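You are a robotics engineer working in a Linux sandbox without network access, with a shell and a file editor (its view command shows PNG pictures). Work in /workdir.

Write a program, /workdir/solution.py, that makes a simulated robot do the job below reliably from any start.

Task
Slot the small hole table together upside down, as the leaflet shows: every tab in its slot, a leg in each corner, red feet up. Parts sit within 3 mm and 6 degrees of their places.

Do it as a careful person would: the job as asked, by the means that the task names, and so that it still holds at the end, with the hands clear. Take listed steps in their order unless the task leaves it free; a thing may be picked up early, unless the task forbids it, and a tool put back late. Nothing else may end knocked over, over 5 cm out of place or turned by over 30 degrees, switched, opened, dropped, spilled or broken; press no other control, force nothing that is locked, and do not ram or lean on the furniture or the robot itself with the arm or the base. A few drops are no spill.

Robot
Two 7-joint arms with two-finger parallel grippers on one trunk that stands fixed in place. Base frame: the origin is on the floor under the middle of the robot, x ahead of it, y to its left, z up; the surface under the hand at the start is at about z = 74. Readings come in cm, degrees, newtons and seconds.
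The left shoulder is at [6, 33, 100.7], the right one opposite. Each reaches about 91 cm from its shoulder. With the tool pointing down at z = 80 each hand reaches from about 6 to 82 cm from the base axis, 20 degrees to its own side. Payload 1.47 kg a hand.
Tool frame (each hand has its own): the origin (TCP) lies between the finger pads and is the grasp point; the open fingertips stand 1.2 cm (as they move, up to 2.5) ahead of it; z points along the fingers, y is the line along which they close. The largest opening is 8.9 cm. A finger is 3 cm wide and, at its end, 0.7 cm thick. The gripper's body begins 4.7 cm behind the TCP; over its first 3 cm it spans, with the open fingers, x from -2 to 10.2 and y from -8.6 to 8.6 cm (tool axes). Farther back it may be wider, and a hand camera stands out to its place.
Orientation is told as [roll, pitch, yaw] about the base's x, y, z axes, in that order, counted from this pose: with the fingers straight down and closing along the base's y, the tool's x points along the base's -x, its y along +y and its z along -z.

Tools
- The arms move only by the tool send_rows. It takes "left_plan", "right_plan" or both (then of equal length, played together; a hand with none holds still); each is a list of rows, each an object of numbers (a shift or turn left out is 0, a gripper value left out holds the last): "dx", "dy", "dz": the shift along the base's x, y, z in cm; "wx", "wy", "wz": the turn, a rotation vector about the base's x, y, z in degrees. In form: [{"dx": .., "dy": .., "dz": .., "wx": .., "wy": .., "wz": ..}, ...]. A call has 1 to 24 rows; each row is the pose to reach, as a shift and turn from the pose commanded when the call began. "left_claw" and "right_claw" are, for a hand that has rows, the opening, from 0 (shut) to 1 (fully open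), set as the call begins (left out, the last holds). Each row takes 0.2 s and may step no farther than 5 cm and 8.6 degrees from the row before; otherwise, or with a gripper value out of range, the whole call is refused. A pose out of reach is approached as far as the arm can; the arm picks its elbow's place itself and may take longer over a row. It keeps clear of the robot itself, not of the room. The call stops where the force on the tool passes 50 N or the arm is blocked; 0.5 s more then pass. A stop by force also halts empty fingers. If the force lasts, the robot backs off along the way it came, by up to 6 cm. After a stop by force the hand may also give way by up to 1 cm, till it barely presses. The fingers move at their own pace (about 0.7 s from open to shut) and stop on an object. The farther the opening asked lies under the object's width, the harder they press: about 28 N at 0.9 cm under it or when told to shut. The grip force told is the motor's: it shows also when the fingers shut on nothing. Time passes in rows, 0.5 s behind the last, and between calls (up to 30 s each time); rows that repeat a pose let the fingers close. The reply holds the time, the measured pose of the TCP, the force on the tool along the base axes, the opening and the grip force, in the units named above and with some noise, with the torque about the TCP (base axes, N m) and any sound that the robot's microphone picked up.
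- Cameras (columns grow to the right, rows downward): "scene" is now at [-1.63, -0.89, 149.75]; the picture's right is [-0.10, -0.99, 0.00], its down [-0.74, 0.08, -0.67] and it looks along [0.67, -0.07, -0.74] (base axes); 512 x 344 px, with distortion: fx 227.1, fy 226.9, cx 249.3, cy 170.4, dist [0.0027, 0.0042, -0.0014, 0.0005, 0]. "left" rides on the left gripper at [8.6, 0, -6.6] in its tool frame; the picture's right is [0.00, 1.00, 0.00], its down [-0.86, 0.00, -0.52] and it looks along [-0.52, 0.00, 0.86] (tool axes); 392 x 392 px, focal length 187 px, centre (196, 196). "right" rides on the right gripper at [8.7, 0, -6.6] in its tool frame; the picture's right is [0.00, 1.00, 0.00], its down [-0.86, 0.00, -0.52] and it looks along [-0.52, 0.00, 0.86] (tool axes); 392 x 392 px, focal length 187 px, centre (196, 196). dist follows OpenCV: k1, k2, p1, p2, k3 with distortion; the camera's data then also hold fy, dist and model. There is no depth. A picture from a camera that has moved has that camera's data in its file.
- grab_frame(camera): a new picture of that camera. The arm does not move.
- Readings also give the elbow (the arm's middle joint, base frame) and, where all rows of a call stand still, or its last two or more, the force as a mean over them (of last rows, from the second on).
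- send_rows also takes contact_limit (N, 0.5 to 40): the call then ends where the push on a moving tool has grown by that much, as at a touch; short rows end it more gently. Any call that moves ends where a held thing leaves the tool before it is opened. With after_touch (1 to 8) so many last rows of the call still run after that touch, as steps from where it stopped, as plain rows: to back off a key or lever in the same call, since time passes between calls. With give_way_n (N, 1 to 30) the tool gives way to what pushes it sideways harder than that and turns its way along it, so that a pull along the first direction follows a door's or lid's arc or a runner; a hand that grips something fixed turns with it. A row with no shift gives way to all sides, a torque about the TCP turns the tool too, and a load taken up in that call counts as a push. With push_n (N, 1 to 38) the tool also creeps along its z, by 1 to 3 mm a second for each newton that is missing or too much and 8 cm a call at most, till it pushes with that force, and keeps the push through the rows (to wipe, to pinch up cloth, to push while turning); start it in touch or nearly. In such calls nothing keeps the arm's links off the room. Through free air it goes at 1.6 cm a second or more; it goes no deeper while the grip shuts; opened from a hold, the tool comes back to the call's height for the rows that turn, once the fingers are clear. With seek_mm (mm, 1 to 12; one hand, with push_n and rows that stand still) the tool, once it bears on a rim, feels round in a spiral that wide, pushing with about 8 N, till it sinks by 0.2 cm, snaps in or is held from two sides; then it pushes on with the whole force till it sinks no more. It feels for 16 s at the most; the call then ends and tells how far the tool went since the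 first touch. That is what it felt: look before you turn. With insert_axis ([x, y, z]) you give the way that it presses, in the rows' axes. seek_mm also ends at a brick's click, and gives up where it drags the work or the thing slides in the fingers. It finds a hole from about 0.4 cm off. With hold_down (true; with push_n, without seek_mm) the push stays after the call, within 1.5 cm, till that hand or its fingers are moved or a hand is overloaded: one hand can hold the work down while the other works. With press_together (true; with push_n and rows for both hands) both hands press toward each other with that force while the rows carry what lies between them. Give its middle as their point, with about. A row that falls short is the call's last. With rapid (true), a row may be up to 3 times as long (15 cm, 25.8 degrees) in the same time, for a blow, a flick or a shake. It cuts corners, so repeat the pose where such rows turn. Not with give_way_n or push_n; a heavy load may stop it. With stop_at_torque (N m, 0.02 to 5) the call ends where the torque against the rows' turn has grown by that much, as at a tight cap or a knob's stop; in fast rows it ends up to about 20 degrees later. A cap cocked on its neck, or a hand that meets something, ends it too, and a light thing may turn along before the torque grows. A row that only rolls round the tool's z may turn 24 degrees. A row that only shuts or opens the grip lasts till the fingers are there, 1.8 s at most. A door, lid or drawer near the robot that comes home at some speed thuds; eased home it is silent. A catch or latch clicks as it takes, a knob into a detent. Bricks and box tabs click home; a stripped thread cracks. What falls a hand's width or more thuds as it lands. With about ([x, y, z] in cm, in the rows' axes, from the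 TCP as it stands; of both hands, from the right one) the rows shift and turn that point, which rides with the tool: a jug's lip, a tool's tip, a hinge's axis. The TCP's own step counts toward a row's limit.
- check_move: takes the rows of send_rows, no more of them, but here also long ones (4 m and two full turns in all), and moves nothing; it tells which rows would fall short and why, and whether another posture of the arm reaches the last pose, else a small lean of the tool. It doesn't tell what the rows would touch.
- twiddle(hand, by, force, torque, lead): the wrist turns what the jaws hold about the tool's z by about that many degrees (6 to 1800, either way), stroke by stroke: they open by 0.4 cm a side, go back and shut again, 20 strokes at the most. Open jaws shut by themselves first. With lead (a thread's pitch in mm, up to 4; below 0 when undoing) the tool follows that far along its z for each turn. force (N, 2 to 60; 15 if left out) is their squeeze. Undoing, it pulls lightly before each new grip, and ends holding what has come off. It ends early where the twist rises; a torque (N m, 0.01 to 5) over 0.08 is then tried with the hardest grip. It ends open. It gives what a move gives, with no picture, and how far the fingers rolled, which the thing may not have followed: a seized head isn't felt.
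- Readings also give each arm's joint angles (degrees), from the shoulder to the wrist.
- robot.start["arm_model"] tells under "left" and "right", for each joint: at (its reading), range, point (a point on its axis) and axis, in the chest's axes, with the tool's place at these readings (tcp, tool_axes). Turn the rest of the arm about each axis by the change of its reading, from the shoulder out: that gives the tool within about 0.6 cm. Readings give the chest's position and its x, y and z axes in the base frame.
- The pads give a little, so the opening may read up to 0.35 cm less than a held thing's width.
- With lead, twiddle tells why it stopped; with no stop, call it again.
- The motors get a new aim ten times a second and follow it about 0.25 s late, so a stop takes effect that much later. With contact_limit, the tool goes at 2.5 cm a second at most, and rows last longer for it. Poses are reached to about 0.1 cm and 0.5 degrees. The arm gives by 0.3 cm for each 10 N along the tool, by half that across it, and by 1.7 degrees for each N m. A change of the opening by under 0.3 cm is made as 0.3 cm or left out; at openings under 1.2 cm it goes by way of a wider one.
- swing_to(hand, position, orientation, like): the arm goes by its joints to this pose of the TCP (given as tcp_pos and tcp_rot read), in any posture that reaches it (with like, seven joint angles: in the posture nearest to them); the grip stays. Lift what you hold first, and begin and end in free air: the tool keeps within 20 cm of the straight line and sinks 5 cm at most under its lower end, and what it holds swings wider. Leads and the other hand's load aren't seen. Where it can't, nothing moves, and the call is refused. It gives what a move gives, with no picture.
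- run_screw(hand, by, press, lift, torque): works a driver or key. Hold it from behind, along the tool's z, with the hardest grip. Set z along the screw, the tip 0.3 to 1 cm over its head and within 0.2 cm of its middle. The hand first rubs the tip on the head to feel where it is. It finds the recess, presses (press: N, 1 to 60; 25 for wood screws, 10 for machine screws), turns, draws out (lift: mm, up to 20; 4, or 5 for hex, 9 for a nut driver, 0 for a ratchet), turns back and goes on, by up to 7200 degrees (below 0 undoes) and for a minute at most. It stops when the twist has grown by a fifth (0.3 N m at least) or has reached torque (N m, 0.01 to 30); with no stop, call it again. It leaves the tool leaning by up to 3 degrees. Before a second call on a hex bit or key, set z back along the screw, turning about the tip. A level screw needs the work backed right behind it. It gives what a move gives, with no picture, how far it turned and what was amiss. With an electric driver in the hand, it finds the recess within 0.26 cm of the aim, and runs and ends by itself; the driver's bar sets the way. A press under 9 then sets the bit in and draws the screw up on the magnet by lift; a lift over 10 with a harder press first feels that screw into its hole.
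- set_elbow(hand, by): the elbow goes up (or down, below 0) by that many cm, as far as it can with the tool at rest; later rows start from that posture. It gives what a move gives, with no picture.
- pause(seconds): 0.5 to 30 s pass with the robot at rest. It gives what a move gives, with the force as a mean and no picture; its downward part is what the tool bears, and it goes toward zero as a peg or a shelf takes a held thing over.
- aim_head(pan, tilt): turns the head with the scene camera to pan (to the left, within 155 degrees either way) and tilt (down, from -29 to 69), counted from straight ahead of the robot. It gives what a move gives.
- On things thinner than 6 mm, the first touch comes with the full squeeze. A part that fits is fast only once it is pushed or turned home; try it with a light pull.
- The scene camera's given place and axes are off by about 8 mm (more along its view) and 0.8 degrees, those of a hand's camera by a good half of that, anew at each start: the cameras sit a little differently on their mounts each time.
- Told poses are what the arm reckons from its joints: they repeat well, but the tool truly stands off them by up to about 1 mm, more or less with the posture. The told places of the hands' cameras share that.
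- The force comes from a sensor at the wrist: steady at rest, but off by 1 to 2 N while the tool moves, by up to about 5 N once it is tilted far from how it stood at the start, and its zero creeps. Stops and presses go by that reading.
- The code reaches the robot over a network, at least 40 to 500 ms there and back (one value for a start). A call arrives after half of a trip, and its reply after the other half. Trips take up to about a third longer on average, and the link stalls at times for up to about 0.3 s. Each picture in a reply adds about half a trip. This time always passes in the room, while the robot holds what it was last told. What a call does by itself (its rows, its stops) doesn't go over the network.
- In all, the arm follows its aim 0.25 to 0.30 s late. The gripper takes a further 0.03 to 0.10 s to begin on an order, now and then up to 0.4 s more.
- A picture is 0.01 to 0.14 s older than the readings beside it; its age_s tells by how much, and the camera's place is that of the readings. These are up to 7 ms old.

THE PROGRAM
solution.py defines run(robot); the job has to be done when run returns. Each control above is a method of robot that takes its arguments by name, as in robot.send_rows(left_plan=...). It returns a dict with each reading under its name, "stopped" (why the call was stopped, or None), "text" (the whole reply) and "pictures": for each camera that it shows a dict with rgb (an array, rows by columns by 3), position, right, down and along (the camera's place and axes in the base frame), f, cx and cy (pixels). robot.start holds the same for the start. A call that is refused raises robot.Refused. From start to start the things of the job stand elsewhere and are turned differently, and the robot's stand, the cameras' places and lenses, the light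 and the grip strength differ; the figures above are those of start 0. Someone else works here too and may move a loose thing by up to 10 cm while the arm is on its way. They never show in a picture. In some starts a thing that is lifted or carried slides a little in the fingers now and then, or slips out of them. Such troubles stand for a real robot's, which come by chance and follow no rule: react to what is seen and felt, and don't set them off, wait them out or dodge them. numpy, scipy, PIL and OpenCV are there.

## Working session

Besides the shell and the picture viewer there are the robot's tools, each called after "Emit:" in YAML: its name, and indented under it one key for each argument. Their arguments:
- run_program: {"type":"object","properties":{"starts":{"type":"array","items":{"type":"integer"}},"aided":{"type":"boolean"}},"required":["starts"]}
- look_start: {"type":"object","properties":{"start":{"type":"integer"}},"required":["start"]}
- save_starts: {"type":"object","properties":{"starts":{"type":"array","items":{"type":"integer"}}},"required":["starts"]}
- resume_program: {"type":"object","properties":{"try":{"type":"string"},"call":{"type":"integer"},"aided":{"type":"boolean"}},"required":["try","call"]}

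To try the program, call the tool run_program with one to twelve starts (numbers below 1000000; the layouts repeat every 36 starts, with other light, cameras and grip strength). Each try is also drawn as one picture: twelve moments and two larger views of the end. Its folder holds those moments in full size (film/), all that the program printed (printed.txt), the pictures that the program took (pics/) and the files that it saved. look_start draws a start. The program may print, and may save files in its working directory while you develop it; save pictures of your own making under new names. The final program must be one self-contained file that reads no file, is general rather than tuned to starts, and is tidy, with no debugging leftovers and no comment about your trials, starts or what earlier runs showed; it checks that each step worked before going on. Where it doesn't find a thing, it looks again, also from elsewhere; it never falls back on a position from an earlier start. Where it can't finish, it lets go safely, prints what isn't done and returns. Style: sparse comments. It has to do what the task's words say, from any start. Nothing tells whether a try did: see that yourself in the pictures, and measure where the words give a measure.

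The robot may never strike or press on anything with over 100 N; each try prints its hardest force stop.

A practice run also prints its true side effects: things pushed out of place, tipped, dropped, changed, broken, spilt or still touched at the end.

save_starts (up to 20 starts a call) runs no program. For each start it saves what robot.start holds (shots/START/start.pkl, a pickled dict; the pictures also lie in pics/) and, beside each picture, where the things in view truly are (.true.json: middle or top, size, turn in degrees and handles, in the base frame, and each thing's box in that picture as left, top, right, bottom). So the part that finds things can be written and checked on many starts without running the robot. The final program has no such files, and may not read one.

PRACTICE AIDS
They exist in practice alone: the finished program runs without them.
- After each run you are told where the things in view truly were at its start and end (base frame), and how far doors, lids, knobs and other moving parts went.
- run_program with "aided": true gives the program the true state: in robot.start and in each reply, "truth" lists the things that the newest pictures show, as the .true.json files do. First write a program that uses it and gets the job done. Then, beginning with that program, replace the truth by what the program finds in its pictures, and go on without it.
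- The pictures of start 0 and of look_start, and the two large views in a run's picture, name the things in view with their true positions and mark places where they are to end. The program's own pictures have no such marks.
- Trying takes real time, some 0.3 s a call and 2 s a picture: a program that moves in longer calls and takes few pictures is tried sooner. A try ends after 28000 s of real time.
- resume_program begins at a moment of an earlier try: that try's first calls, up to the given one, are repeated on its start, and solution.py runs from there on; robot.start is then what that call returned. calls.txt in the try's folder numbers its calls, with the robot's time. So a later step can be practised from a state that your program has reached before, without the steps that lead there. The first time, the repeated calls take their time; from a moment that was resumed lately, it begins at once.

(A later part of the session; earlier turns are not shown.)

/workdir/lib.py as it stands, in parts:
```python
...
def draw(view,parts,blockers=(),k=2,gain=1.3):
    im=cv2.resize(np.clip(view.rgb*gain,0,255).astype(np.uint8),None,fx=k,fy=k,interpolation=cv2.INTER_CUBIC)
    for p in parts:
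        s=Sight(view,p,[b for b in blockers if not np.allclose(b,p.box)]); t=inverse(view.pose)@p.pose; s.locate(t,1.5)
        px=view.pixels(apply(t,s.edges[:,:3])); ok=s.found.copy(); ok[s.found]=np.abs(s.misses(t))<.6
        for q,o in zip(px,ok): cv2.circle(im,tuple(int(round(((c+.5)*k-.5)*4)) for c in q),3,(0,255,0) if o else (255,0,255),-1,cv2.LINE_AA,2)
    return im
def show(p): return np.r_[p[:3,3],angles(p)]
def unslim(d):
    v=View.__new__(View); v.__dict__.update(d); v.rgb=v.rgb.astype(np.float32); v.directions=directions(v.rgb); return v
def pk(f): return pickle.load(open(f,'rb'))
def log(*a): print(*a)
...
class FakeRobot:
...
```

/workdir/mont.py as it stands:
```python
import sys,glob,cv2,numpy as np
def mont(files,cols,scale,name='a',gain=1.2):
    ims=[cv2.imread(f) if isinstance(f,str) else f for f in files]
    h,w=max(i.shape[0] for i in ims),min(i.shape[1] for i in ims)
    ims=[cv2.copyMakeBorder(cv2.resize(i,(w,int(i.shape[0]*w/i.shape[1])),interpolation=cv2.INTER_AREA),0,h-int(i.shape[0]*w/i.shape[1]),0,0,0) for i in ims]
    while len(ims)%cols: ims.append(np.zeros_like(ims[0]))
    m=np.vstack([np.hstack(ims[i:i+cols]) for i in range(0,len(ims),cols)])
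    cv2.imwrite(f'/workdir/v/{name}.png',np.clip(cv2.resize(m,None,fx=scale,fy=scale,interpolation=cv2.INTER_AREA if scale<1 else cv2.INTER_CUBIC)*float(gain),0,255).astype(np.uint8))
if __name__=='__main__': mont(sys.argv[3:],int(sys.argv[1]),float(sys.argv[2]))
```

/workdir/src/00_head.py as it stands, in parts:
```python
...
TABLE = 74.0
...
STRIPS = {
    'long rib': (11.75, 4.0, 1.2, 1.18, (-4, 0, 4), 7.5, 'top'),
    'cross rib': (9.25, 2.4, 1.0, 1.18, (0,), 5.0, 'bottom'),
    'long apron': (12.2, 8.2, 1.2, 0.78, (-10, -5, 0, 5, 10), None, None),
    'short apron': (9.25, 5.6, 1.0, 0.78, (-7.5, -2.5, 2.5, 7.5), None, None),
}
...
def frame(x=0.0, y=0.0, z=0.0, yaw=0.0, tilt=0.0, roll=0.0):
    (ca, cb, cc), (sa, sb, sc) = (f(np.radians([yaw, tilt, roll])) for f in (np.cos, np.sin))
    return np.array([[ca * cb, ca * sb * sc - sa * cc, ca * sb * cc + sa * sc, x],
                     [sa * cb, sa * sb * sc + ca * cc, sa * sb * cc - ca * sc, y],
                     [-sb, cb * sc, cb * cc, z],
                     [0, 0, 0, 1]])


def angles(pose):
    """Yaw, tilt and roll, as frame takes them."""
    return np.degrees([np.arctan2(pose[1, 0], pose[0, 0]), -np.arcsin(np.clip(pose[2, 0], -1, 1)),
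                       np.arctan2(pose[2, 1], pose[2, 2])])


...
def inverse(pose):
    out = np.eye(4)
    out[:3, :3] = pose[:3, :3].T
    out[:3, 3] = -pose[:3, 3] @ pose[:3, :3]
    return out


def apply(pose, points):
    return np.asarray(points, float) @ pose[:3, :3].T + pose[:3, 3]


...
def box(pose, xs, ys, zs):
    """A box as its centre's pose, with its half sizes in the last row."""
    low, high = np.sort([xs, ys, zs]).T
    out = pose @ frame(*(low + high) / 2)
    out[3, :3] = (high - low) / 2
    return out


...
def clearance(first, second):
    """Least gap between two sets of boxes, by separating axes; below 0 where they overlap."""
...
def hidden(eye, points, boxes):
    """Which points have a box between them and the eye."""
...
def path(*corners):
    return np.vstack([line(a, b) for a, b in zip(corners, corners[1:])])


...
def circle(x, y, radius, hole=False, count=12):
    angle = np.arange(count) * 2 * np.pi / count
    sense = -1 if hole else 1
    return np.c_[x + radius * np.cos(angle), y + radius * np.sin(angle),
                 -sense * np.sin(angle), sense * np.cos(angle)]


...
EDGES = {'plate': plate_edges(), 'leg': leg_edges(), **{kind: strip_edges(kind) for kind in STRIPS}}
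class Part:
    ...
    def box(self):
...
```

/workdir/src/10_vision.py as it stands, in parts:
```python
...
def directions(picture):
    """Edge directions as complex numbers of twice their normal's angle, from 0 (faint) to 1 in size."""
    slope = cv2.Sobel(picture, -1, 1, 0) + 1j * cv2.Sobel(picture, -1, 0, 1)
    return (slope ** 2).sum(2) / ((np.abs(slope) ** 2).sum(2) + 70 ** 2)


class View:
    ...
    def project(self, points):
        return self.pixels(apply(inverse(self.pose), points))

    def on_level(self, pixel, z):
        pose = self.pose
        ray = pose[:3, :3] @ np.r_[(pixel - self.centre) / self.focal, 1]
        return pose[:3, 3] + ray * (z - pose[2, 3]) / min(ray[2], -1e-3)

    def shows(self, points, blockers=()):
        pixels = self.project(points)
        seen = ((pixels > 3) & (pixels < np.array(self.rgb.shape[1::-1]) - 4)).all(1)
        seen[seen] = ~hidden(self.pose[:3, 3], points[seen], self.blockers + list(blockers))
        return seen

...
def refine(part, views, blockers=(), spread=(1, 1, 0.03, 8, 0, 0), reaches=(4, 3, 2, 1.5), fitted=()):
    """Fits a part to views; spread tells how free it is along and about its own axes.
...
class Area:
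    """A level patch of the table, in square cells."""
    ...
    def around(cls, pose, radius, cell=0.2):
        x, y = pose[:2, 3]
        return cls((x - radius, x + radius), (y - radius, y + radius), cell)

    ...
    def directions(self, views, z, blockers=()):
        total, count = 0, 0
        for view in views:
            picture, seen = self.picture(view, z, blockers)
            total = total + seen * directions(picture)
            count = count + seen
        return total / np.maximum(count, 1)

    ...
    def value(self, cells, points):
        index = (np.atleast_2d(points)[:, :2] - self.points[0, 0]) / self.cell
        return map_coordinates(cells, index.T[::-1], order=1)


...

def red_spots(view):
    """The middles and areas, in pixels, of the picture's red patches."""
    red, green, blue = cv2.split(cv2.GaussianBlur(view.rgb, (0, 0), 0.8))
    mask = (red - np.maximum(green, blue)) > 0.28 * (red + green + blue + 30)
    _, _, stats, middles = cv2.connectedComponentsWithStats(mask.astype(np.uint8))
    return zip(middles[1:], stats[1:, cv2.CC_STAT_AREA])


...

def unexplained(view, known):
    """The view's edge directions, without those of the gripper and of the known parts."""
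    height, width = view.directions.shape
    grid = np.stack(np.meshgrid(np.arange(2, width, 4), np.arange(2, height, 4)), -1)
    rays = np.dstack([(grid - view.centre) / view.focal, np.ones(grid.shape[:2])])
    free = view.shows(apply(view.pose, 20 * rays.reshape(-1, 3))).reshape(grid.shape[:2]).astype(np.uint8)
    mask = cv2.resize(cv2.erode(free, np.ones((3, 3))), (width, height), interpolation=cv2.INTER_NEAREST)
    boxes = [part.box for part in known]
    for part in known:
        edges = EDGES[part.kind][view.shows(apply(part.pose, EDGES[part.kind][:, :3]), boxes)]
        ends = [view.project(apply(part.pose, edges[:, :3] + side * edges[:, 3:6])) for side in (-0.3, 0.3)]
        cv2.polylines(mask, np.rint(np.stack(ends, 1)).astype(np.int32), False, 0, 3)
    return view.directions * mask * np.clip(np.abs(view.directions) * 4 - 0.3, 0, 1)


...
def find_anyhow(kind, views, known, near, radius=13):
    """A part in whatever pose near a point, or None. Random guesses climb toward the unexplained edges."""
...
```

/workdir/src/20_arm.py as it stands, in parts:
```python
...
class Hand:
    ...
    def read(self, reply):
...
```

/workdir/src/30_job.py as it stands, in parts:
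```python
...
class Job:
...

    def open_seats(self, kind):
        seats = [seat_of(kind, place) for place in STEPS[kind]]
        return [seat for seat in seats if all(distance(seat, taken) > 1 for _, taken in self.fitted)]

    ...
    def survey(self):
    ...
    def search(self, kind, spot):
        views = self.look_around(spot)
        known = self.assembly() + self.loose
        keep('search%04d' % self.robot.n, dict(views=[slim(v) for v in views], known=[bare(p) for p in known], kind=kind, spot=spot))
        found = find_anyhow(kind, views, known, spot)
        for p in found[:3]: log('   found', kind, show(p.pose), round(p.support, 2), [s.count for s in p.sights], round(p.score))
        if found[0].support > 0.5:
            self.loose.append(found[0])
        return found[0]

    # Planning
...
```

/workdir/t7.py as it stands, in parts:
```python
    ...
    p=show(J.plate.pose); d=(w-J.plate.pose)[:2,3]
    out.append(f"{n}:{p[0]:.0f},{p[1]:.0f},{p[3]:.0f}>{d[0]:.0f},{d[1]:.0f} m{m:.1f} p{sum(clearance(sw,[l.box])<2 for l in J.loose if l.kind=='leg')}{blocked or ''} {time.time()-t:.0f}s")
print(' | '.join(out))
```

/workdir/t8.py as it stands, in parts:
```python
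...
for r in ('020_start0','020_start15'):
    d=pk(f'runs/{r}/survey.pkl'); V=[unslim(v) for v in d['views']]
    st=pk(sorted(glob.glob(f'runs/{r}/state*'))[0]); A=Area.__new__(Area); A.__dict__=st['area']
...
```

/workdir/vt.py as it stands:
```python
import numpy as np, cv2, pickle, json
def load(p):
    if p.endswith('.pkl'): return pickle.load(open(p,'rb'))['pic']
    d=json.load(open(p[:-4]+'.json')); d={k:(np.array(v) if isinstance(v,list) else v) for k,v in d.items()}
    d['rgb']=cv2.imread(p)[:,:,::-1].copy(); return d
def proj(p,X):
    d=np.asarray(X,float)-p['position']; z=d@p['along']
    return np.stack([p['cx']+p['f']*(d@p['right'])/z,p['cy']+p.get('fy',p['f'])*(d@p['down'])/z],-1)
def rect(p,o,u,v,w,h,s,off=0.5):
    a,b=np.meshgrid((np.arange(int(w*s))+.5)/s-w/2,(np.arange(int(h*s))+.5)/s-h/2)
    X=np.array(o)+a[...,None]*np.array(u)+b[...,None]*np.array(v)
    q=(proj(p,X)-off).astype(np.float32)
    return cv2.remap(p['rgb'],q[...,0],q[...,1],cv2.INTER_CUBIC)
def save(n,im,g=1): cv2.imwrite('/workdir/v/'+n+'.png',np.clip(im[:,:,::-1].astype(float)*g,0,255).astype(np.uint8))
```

View /workdir/v/a.png

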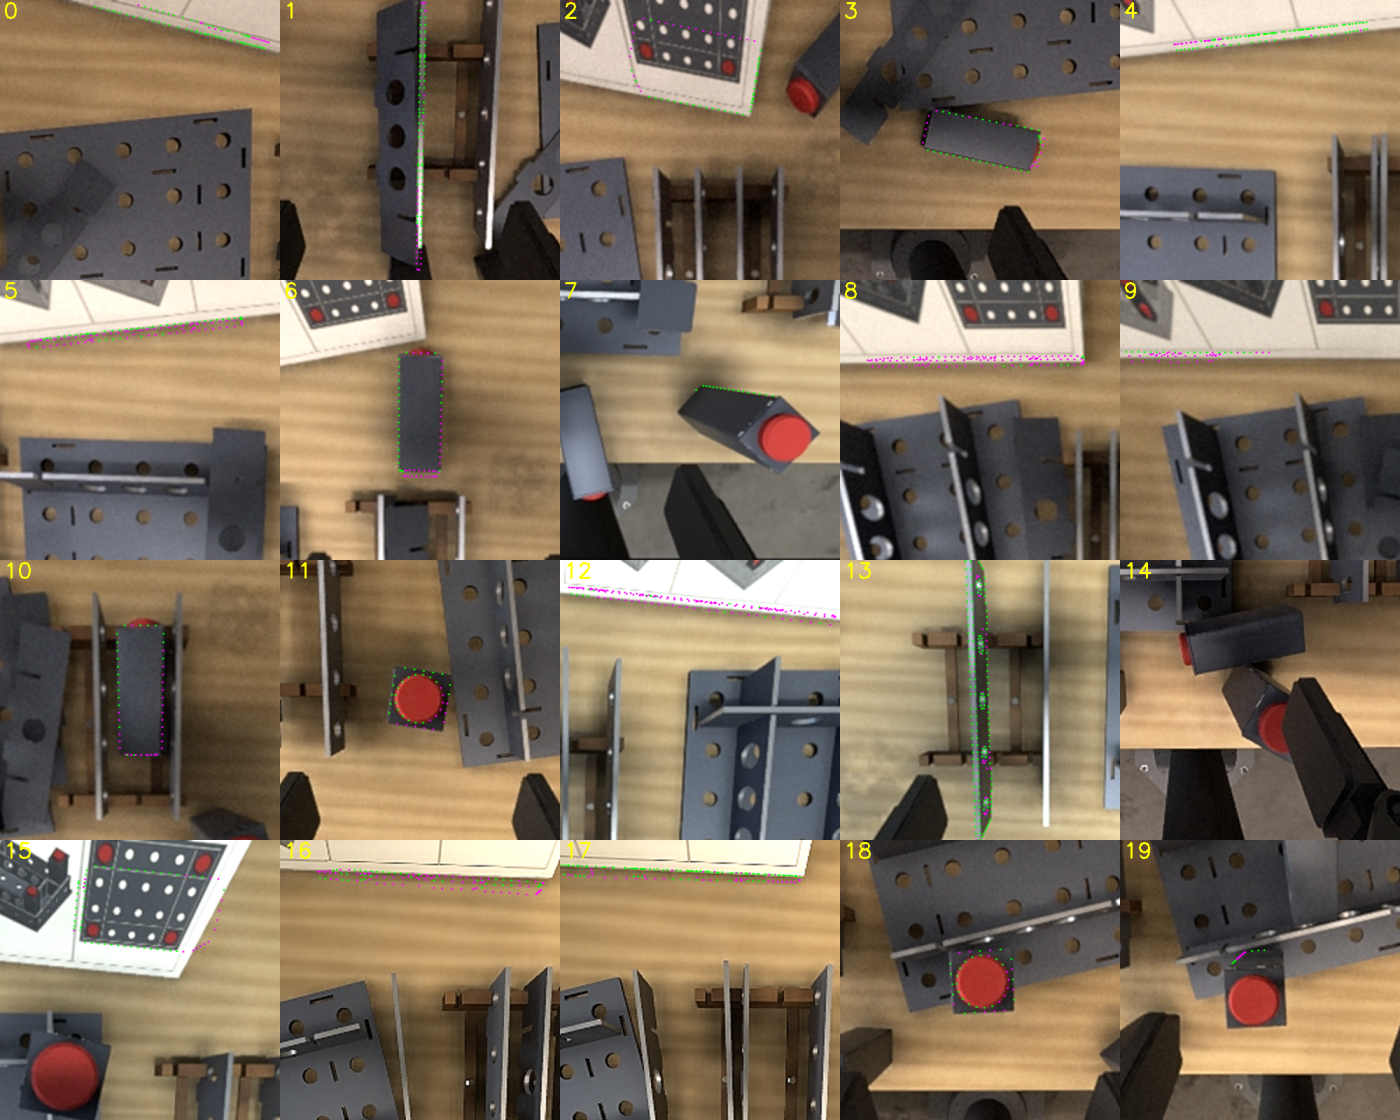

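```bash
cd /workdir && python3 - <<'E'
s=open('src/10_vision.py').read()
s=s[:s.index("def unexplained(")]
s=s.replace('''        ray = pose[:3, :3] @ np.r_[(pixel - self.centre) / self.focal, 1]
        return pose[:3, 3] + ray * (z - pose[2, 3]) / min(ray[2], -1e-3)''','''        ray = (pixel - self.centre) / self.focal @ pose[:3, :2].T + pose[:3, 2]
        return pose[:3, 3] + ray * (z - pose[2, 3]) / np.minimum(ray[..., 2:], -1e-3)''')
s=s.replace('''def red_spots(view):
    """The middles and areas, in pixels, of the picture's red patches."""
    red, green, blue = cv2.split(cv2.GaussianBlur(view.rgb, (0, 0), 0.8))
    mask = (red - np.maximum(green, blue)) > 0.28 * (red + green + blue + 30)
    _, _, stats, middles = cv2.connectedComponentsWithStats(mask.astype(np.uint8))
''','''def is_red(view):
    red, green, blue = cv2.split(cv2.GaussianBlur(view.rgb, (0, 0), 0.8))
    return (red - np.maximum(green, blue)) > 0.28 * (red + green + blue + 30)


def red_spots(view):
    """The middles and areas, in pixels, of the picture's red patches."""
    _, _, stats, middles = cv2.connectedComponentsWithStats(is_red(view).astype(np.uint8))
''')
open('src/10_vision.py','w').write(s.rstrip()+'\n')
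open('src/11_stray.py','w').write('''

def clues(view, known, on_table):
    """What a view shows beyond the known parts, in four layers: two for the directions of edges,
    one for grey where table should be (below 0 for wood), and one for red."""
    size = view.rgb.shape[1::-1]
    grid = np.stack(np.meshgrid(*(np.arange(1, n, 2) - 0.5 for n in size)), -1)
    ground = view.on_level(grid.reshape(-1, 2), TABLE + 0.05)
    boxes = [part.box for part in known]

    def enlarged(mask, margin):
        mask = cv2.resize(mask.reshape(grid.shape[:2]).astype(np.uint8), size)
        return cv2.erode(mask, np.ones((margin, margin)))

    free = enlarged(~hidden(view.pose[:3, 3], ground, view.blockers), 7)
    open_ground = enlarged(~hidden(view.pose[:3, 3], ground, boxes), 3)
    table = enlarged(on_table(ground), 3) * free
    shade = np.log(cv2.GaussianBlur(view.rgb, (0, 0), 0.8) + 15)
    warmth = shade[..., 0] - shade[..., 2]
    wood = np.percentile(warmth[table * open_ground > 0], 60) if (table * open_ground).any() else 0.5
    red = is_red(view)
    grey = np.clip((wood - 0.25 - warmth) / 0.1, -1, 1) * ~red
    edges = table * cv2.dilate((grey >= 0).astype(np.uint8), np.ones((5, 5)))
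    for part in known:
        lines = EDGES[part.kind][view.shows(apply(part.pose, EDGES[part.kind][:, :3]), boxes)]
        ends = [view.project(apply(part.pose, lines[:, :3] + side * lines[:, 3:6])) for side in (-0.3, 0.3)]
        cv2.polylines(edges, np.rint(np.stack(ends, 1)).astype(np.int32), False, 0, 3)
    edges = edges * directions(200 * shade)
    layers = edges.real, edges.imag, np.where(grey > 0, open_ground * table, free) * grey, red * open_ground
    return np.dstack(layers).astype(np.float32)


def surface(kind):
    """Points on a part's grey body and on its red foot."""
    if kind == 'leg':
        body = list(itertools.product((-1.4, 1.4), (-1.4, 1.4), np.arange(-10.4, -1, 1.1)))
        return np.array(body), np.c_[circle(0, 0, 1.2, count=8)[:, :2], np.full(8, -0.2)]
    end, _, _, radius, holes, *_ = STRIPS[kind]
    body = [(x, 0, z) for x in np.linspace(0.4 - end, end - 0.4, int(1.4 * end)) for z in (-0.4, -2.25, -4.1)
            if z != -2.25 or np.abs(np.subtract(holes, x)).min() > radius + 0.3]
    return np.array(body), np.zeros((0, 3))


class Stray:
    """Looks for a part that may lie anyhow: random guesses at its pose climb toward the clues."""

    def __init__(self, kind, views, known, on_table):
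        self.kind, self.views = kind, views
        self.boxes = [part.box for part in known]
        self.clues = [clues(view, known, on_table) for view in views]
        self.rng = np.random.default_rng(0)
        shape = Part(kind, frame()).box
        self.centre, self.half = shape[:3, 3], shape[3, :3]

    def guesses(self, near, radius, count):
        rng = self.rng
        roll = rng.choice([0, 90, -90], count) + rng.uniform(-60, 60, count) * (rng.random(count) < 0.4)
        turn, pitch = rng.uniform(-45, 45, count) * (rng.random((2, count)) < 0.35)
        angles_ = np.c_[rng.uniform(0, 360, count), pitch * (self.kind != 'leg'), roll]
        turns = Rotation.from_euler('ZYX', angles_, degrees=True).as_matrix()
        heights = TABLE + rng.choice([0.3, 0.3, 0.3, 1.5, 3, 5.2], count) + np.abs(turns[:, 2]) @ self.half
        return turns, np.c_[near[:2] + rng.uniform(-radius, radius, (count, 2)), heights]

    def scores(self, turns, centres, layers, step):
        edges = EDGES[self.kind]
        edges = edges[(edges[:, 7] < 0.5) | (self.kind == 'leg')][::step]
        body, foot = surface(self.kind)
        points = (np.vstack([edges[:, :3], body, foot]) - self.centre).T.astype(np.float32)
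        first, second = len(edges), len(edges) + len(body)
        total = 0
        for view, layer in zip(self.views, layers):
            turn = (view.pose[:3, :3].T @ turns).astype(np.float32)
            x, y, z = (turn @ points + apply(inverse(view.pose), centres)[..., None].astype(np.float32)).swapaxes(0, 1)
            x, y = x / z, y / z
            (fx, fy), (cx, cy) = view.focal.tolist(), view.centre.tolist()
            shown = cv2.remap(layer, x * fx + cx, y * fy + cy, cv2.INTER_LINEAR)
            dx, dy, dz = (turn @ edges[:, 3:6].T.astype(np.float32)).swapaxes(0, 1)
            dx, dy = dx - x[:, :first] * dz, dy - y[:, :first] * dz
            fitting = (shown[:, :first, 0] * (dy * dy - dx * dx) - shown[:, :first, 1] * 2 * dx * dy)
            total += (fitting / (dx * dx + dy * dy + 0.05)).mean(1) * self.gain
            total += shown[:, first:second, 2].mean(1) * 0.5 + shown[:, second:, 3].sum(1) * 0.04
        return total / len(self.views)

    def pose(self, turn, centre):
        pose = frame(*centre - turn @ self.centre)
        pose[:3, :3] = turn
        return pose

    def climb(self, turns, centres, layers, step, size):
        rng, half = self.rng, self.half
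        score = self.scores(turns, centres, layers, step)
        swing = 35 / np.hypot(np.roll(half, 1), np.roll(half, 2))
        for _ in range(100):
            scale = size * rng.choice([0.3, 1, 2]) * (rng.random((len(turns), 6)) < 0.6)
            change = rng.normal(0, 1, scale.shape) * scale * np.r_[0.3 + half / 15, swing]
            flip = np.diag([1, -1, -1]) if rng.random() < 0.1 else np.eye(3)
            turned = turns @ flip @ Rotation.from_rotvec(change[:, 3:], degrees=True).as_matrix()
            moved = centres + (turns @ change[:, :3, None])[..., 0]
            moved[:, 2] = np.maximum(moved[:, 2], TABLE - 0.2 + np.abs(turned[:, 2]) @ half)
            new = self.scores(turned, moved, layers, step)
            better = new > score
            turns[better], centres[better], score[better] = turned[better], moved[better], new[better]
        return score

    def find(self, near, radius=14):
        turns, centres = self.guesses(near, radius, 150000)
        for blur, count, step in ((5, 800, 4), (2.5, 250, 2), (1.2, 50, 1)):
            self.gain = 1 + blur / 2
            layers = [cv2.GaussianBlur(clue, (0, 0), blur) for clue in self.clues]
            score = np.concatenate([self.scores(turns[i:i + 3000], centres[i:i + 3000], layers, step)
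                                    for i in range(0, len(turns), 3000)])
            order = np.argsort(-score)[:4 * count]
            keys = np.rint(np.c_[centres[order] / 1.5, 3 * turns[order, :, 2]])
            order = order[np.sort(np.unique(keys, axis=0, return_index=True)[1])]
            best = [i for i in order[:2 * count]
                    if clearance([Part(self.kind, self.pose(turns[i], centres[i])).box], self.boxes) > -0.3 - blur / 4]
            turns, centres = turns[best[:count]], centres[best[:count]]
            if not best:
                return None
            score = self.climb(turns, centres, layers, step, blur / 5)
        best = score.argmax()
        part = refine(Part(self.kind, self.pose(turns[best], centres[best])), self.views, self.boxes,
                      (0.2, 0.2, 0.2, 2, 2, 3), (2, 1.5))
        part.score = score[best]
        return part
''')
s=open('src/30_job.py').read()
s=s.replace('''        found = find_anyhow(kind, views, known, spot)
        for p in found[:3]: log('   found', kind, show(p.pose), round(p.support, 2), [s.count for s in p.sights], round(p.score))
        if found[0].support > 0.5:
            self.loose.append(found[0])
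        return found[0]
''','''        p = Stray(kind, views, known, self.on_table).find(spot)
        log('   found', kind, p and (show(p.pose), round(p.support, 2), [s.count for s in p.sights], round(p.score, 2)))
        if p:
            self.loose.append(p)
        return p
''').replace("    def open_seats(",'''    def on_table(self, points):
        filled = cv2.morphologyEx((self.room > 0).astype(np.float32), cv2.MORPH_CLOSE, np.ones((11, 11)))
        return self.area.value(filled, points) > 0.5

    def open_seats(''')
open('src/30_job.py','w').write(s)
E
cat > t9.py <<'E'
from lib import *
from mont import mont
import re
files=[f for a in sys.argv[3:] for f in sorted(glob.glob(a))]
sel=[int(i) for i in sys.argv[2].split(',')] if sys.argv[2]!='all' else range(len(files))
ims=[]
for i in sel:
    f=files[i]; d=pk(f); V=[unslim(v) for v in d['views']]; known=[Part(*p) for p in d['known']]
    J=Job(FakeRobot()); R=os.path.dirname(f); J.room=pk(R+'/survey.pkl')['room']
    m=[l for l in open(R+'/log.txt') if l.startswith('mount')][-1]; c=[float(a) for a in re.findall(r'\[(.*?)\]',m)[1].split()]
    J.area=Area.around(frame(*c[:2]),50,.5)
    if '021' in f: known=[k for k in known if k.kind=='plate' or (abs(angles(k.pose)[1:]).max()<1e-3)]+[Part(*q) for q in EXTRA.get(R,[])] if 'EXTRA' in globals() else [k for k in known if abs(angles(k.pose)[1:]).max()<1e-3]
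    else: pass
    if i==sel[0] or R!=lastR: prev=[]
    lastR=R
    t=time.time(); S=Stray(d['kind'],V,known+(prev if '021' in f else []),J.on_table); p=S.find(d['spot'])
    if p: prev.append(p)
    c=p.box[:3,3] if p else d['spot']
    print(i,f[5:-4].replace('_start','/').replace('/search',':'),d['kind'],*([c.round(1),angles(p.pose).round(),round(p.score,2),round(p.support,2),[s.count for s in p.sights]] if p else [None]),f'{time.time()-t:.0f}s')
    k=int(sys.argv[1]); k=max(range(len(V)),key=lambda j:p.sights[j].count) if k<0 and p else min(k,len(V)-1); v=V[k]
    im=draw(v,[p] if p else [],[k.box for k in known],k=2,gain=1.6)
    x,y=np.clip((v.project(c)*2).astype(int),200,584); im=np.ascontiguousarray(im[y-200:y+200,x-200:x+200,::-1]); cv2.putText(im,str(i),(5,25),0,1,(0,255,255),2); ims.append(im)
mont(ims,5,.7,gain=1)
E
python3 t9.py -1 all 'runs/021*/search*'
```

```text
0 021/14:0066 long rib [57.9 13.2 74.9] [145.   0. -90.] 0.63 0.69 [48, 75, 75] 3s
1 021/14:0084 long rib [59.8 31.1 77.8] [-179.   -2.  -49.] 0.78 0.71 [80, 123, 59] 3s
2 021/14:0105 leg [ 82.1 -29.5  76. ] [-133.   -0.   90.] 1.27 0.73 [51, 32, 32, 60] 4s
3 021/14:0121 leg [47.6  6.8 76.1] [-95.  87.   6.] 1.21 0.66 [36, 38] 2s
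4 021/2:0129 cross rib [ 56.6 -17.7  78.1] [-0.  4.  1.] 0.71 0.61 [31, 124, 24] 2s
5 021/2:0151 cross rib [55.3 -3.2 79.4] [176.   0.  90.] 0.5 0.69 [46, 63, 33, 51] 3s
6 021/2:0171 leg [ 73.5 -19.8  76. ] [ 89.  -1. -90.] 0.99 0.62 [50, 30, 50, 45] 3s
7 021/2:0188 leg [36.3  4.5 76. ] [-76.   1. -88.] 1.08 0.6 [40, 35] 2s
8 021/23:0138 cross rib [78.3  6.8 76.9] [ 86.   5. 147.] 0.65 0.41 [78, 23, 52, 31] 2s
9 021/23:0160 cross rib [61.2  0.4 75.7] [168.   5. -92.] 0.91 0.65 [43, 67, 37, 37] 3s
10 021/23:0178 leg [ 63.6 -10.6  76.9] [ 89.   6. -98.] 0.92 0.42 [23, 21, 24] 2s
11 021/23:0196 leg [54.8 24.  79.4] [-100.   -1.    0.] 0.99 0.6 [50, 27, 33] 3s
12 021/30:0199 long apron [57.2 31.9 78.4] [ 0. -0.  0.] 0.97 0.91 [131, 194, 125] 3s
13 021/30:0216 long apron [57.6 25.8 76.5] [-180.   -0.   -0.] 0.84 0.89 [114, 197, 133] 2s
14 021/30:0233 leg [43.9 -1.8 76.3] [ 11.   9. -87.] 1.18 0.46 [26, 31] 2s
15 021/30:0254 leg [63.9  3.  84.5] [-100.    0.   -0.] 0.51 0.64 [45, 22, 50, 46] 3s
16 021/7:0131 cross rib [ 61.8 -13.2  76.5] [ 6. -0. -0.] 0.87 0.86 [111, 75, 105, 95] 3s
17 021/7:0149 cross rib [ 61.7 -20.3  78.3] [-178.    0.    0.] 0.96 0.97 [78, 78, 101] 2s
18 021/7:0170 leg [49.3  2.8 80.3] [ 3.  0. -8.] 0.51 0.45 [30, 49, 30, 19] 3s
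19 021/7:0190 leg [59.9 -0.6 78.7] [ 7. 62. -1.] 0.4 0.69 [41, 26, 34, 36] 2s
```

View /workdir/v/a.png

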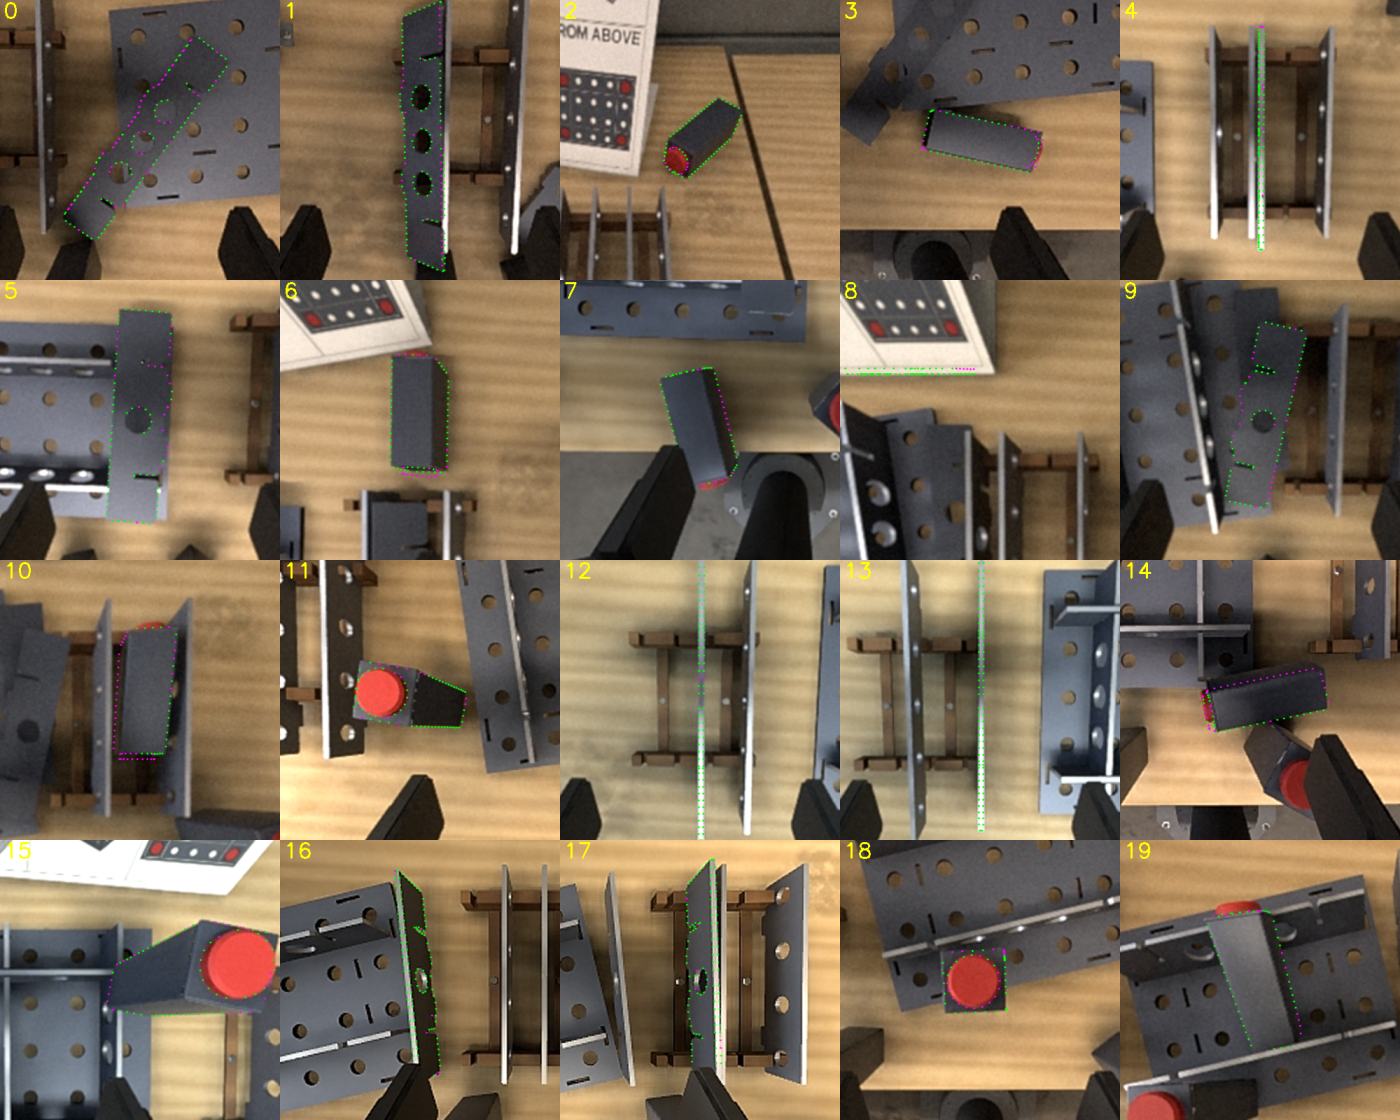

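```bash
cd /workdir && cat build.sh && wc -l src/*.py && cat src/00_head.py
```

```text
#!/bin/bash
# usage: build.sh [tail files]
cd /workdir; cat src/[0-3]*.py "$@" > solution.py; python3 -m py_compile solution.py && wc -l solution.py
  246 src/00_head.py
  331 src/10_vision.py
  125 src/11_stray.py
  139 src/20_arm.py
  548 src/30_job.py
 1389 total
"""Slots the small hole table together upside down: ribs, aprons, then legs.

Lengths are in cm, angles in degrees. Poses are 4x4 matrices in the base frame.
A hand's frame has z toward the wrist and x away from its camera; a part's
frame lies in the middle of its top, with z up and x along its length.
"""
import collections
import itertools

import cv2
import numpy as np
from scipy import fft
from scipy.ndimage import map_coordinates
from scipy.optimize import linear_sum_assignment
from scipy.spatial.transform import Rotation

TABLE = 74.0
PLATE_HALF = (12.8, 10.3)
PLATE_THICK = 0.6
PLATE_TOP = TABLE + PLATE_THICK
STRIP_THICK, STRIP_BODY, TAB = 0.4, 4.5, 0.5
RACK_TOP = 5.4
LEG_SIDE, LEG_BODY, FOOT_RADIUS, FOOT = 4.0, 10.4, 1.6, 0.6

# Half length, tab middle and half length, hole radius and middles, notch middle and edge.
STRIPS = {
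    'long rib': (11.75, 4.0, 1.2, 1.18, (-4, 0, 4), 7.5, 'top'),
    'cross rib': (9.25, 2.4, 1.0, 1.18, (0,), 5.0, 'bottom'),
    'long apron': (12.2, 8.2, 1.2, 0.78, (-10, -5, 0, 5, 10), None, None),
    'short apron': (9.25, 5.6, 1.0, 0.78, (-7.5, -2.5, 2.5, 7.5), None, None),
}

# The leaflet's steps in order: each part's places on the plate as x, y, yaw.
STEPS = {
    'long rib': [(0, 5.0, 0), (0, -5.0, 0)],
    'cross rib': [(7.5, 0, 90), (-7.5, 0, 90)],
    'long apron': [(0, 9.52, 0), (0, -9.52, 0)],
    'short apron': [(12.02, 0, 90), (-12.02, 0, 90)],
    'leg': [(x, y, 0) for x in (9.76, -9.76) for y in (7.26, -7.26)],
}


# ---------------------------------------------------------------- geometry

def frame(x=0.0, y=0.0, z=0.0, yaw=0.0, tilt=0.0, roll=0.0):
    (ca, cb, cc), (sa, sb, sc) = (f(np.radians([yaw, tilt, roll])) for f in (np.cos, np.sin))
    return np.array([[ca * cb, ca * sb * sc - sa * cc, ca * sb * cc + sa * sc, x],
                     [sa * cb, sa * sb * sc + ca * cc, sa * sb * cc - ca * sc, y],
                     [-sb, cb * sc, cb * cc, z],
                     [0, 0, 0, 1]])


def angles(pose):
    """Yaw, tilt and roll, as frame takes them."""
    return np.degrees([np.arctan2(pose[1, 0], pose[0, 0]), -np.arcsin(np.clip(pose[2, 0], -1, 1)),
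                       np.arctan2(pose[2, 1], pose[2, 2])])


def heading(pose):
    return angles(pose)[0]


def wrap(angle, period=360):
    return (angle + period / 2) % period - period / 2


def inverse(pose):
    out = np.eye(4)
    out[:3, :3] = pose[:3, :3].T
    out[:3, 3] = -pose[:3, 3] @ pose[:3, :3]
    return out


def apply(pose, points):
    return np.asarray(points, float) @ pose[:3, :3].T + pose[:3, 3]


def shifted(pose, x=0.0, y=0.0, z=0.0):
    return frame(x, y, z) @ pose


def turn_between(a, b):
    """Rotation vector, about the base's axes, that takes pose a to pose b."""
    return Rotation.from_matrix(b[:3, :3] @ a[:3, :3].T).as_rotvec(degrees=True)


def distance(a, b):
    return np.linalg.norm(a[:3, 3] - b[:3, 3])


def box(pose, xs, ys, zs):
    """A box as its centre's pose, with its half sizes in the last row."""
    low, high = np.sort([xs, ys, zs]).T
    out = pose @ frame(*(low + high) / 2)
    out[3, :3] = (high - low) / 2
    return out


def grown(b, margin):
    out = b.copy()
    out[3, :3] += margin
    return out


def carried(pose, boxes):
    """Boxes given in the frame of pose, in the base frame."""
    out = np.array(boxes, float)
    out[:, :3] = pose[:3, :3] @ out[:, :3]
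    out[:, :3, 3] += pose[:3, 3]
    return out


def clearance(first, second):
    """Least gap between two sets of boxes, by separating axes; below 0 where they overlap."""
    if not len(first) or not len(second):
        return np.inf
    a, b = (np.array(side, float) for side in (first, second))
    a, b = np.repeat(a, len(b), 0), np.tile(b, (len(a), 1, 1))
    sides_a, sides_b = (side[:, :3, :3].transpose(0, 2, 1) for side in (a, b))
    crossed = np.cross(sides_a[:, :, None], sides_b[:, None]).reshape(-1, 9, 3)
    axes = np.concatenate([sides_a, sides_b, crossed], 1)
    length = np.linalg.norm(axes, axis=2)
    gaps = np.abs(axes @ (a - b)[:, :3, 3:])
    for side in (a, b):
        gaps -= np.abs(axes @ side[:, :3, :3]) @ side[:, 3, :3, None]
    return np.where(length > 1e-3, gaps[..., 0] / np.maximum(length, 1e-3), -np.inf).max(1).min()


def hidden(eye, points, boxes):
    """Which points have a box between them and the eye."""
    out = np.zeros(len(points), bool)
    for b in boxes:
        start = (eye - b[:3, 3]) @ b[:3, :3]
        ray = (points - eye) @ b[:3, :3] + 1e-9
        near, far = (-b[3, :3] - start) / ray, (b[3, :3] - start) / ray
        enter, leave = np.minimum(near, far).max(1), np.maximum(near, far).min(1)
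        out |= (enter < leave) & (enter < 0.995) & (enter > 0)
    return out


# ---------------------------------------------------------------- shapes

def line(a, b, spacing=0.6):
    """Samples along a flat outline that has its material on the left: x, y and direction."""
    a, b = np.array(a, float), np.array(b, float)
    length = np.linalg.norm(b - a)
    count = max(1, round(length / spacing) - 1)
    share = np.arange(1, count + 1)[:, None] / (count + 1)
    return np.c_[a + share * (b - a), np.tile((b - a) / length, (count, 1))]


def path(*corners):
    return np.vstack([line(a, b) for a, b in zip(corners, corners[1:])])


def rectangle(x, y, half_x, half_y, hole=False):
    corners = [(x + i * half_x, y + j * half_y) for i, j in ((-1, -1), (1, -1), (1, 1), (-1, 1), (-1, -1))]
    return path(*corners[::-1 if hole else 1])


def circle(x, y, radius, hole=False, count=12):
    angle = np.arange(count) * 2 * np.pi / count
    sense = -1 if hole else 1
    return np.c_[x + radius * np.cos(angle), y + radius * np.sin(angle),
                 -sense * np.sin(angle), sense * np.cos(angle)]


def extrude(outline, face, depth, shown=(1, 0, 1)):
    """Edge samples of an outline on a face: point, direction, the normals of face and wall, the
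    wall's depth, and whether the edge shows when the eye sees the face, the wall, or both."""
    count = len(outline)
    flat = np.zeros((count, 1))
    along = np.c_[outline[:, 2:], flat] @ face[:3, :3].T
    normal = np.tile(face[:3, 2], (count, 1))
    return np.c_[apply(face, np.c_[outline[:, :2], flat]), along, normal, np.cross(along, normal),
                 flat + depth, flat, flat + shown]


def plate_edges():
    cuts = [circle(x, y, 0.78, True) for x in (-10, -5, 0, 5, 10) for y in (-7.5, -2.5, 2.5, 7.5)]
    for kind, (_, tab, half, *_) in STRIPS.items():
        for (x, y, yaw), side in itertools.product(STEPS[kind], (-tab, tab)):
            cuts.append(rectangle(x, side, 0.23, half, True) if yaw else rectangle(side, y, half, 0.23, True))
    return extrude(np.vstack(cuts + [rectangle(0, 0, *PLATE_HALF)]), frame(), PLATE_THICK)


def strip_edges(kind):
    end, tab, half, radius, holes, notch, edge = STRIPS[kind]
    low, middle, gap = -STRIP_BODY, -STRIP_BODY / 2, 0.25
    top, bottom = [(end, 0), (0, 0)], [(0, low), (tab - half, low), (tab - half, low - TAB),
                                       (tab + half, low - TAB), (tab + half, low), (end, low)]
    if edge == 'top':
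        top[1:1] = [(notch + gap, 0), (notch + gap, middle), (notch - gap, middle), (notch - gap, 0)]
    if edge == 'bottom':
        bottom[-1:-1] = [(notch - gap, low), (notch - gap, middle), (notch + gap, middle), (notch + gap, low)]
    right = path(*bottom, *top)
    outline = np.vstack([right, right * [-1, 1, 1, -1]])
    cuts = np.vstack([circle(x, middle, radius, True) for x in holes])
    faces = [frame(yaw=yaw) @ frame(y=-STRIP_THICK / 2, roll=90) for yaw in (0, 180)]
    ends = np.vstack([line((x, -np.sign(x) * 0.2), (x, np.sign(x) * 0.2), 0.1) for x in (end, -end)])
    return np.vstack([extrude(ends, frame(), 0)] + [extrude(cuts, face, STRIP_THICK) for face in faces]
                     + [extrude(outline, face, STRIP_THICK, (1, 1, 1)) for face in faces])


def leg_edges():
    half, contour = LEG_SIDE / 2 - 0.085, (1, 1, 0)
    side = path((-half, -LEG_BODY), (half, -LEG_BODY), (half, 0), (-half, 0))
    faces = [frame(yaw=yaw) @ frame(y=-half, z=-FOOT, roll=90) for yaw in (0, 90, 180, 270)]
    foot = circle(0, 0, FOOT_RADIUS, count=20)
    return np.vstack([extrude(foot, frame(z=-0.1), 0, (1, 0, 0)), extrude(foot, frame(z=-FOOT), 0, (0, 1, 1))]
                     + [extrude(side, face, LEG_SIDE, contour) for face in faces])


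EDGES = {'plate': plate_edges(), 'leg': leg_edges(), **{kind: strip_edges(kind) for kind in STRIPS}}


class Part:
    def __init__(self, kind, pose):
        self.kind, self.pose = kind, pose
        self.thickness = LEG_SIDE if kind == 'leg' else STRIP_THICK

    @property
    def box(self):
        if self.kind == 'plate':
            (x, y), depth = PLATE_HALF, PLATE_THICK
        elif self.kind == 'leg':
            x, y, depth = LEG_SIDE / 2, LEG_SIDE / 2, LEG_BODY + FOOT
        else:
            x, y, depth = STRIPS[self.kind][0], STRIP_THICK / 2, STRIP_BODY + TAB
        return box(self.pose, (-x, x), (-y, y), (-depth, 0))


def fingertip(opening):
    return np.interp(opening, (0, 4.3, 7.3, 8.9), (2.44, 2.2, 1.75, 1.23))


def gripper_boxes(opening):
    half, tip, here = opening / 2, -fingertip(opening), frame()
    wide = 6 + 0.3 * opening
    camera = box(here, (-10.2, -3.8), (-4.5, 4.5), (4.7, 9))
    boxes = [camera, box(here, (-2.2, 2.2), (-wide, wide), (4.7, 9)), box(here, (-3.8, 0), (-6, 6), (5.2, 9)),
             box(here, (-4.5, 4.5), (-6.5, 6.5), (8, 30))]
    for side, (thick, start, end) in itertools.product((-1, 1), ((1.2, 0, 4), (1.8, 4, 5.3), (2.6, 5.3, 7.2))):
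        boxes.append(box(here, (-1.5, 1.5), (side * half, side * (half + thick)), (tip + start, tip + end)))
    return np.array(boxes)
```

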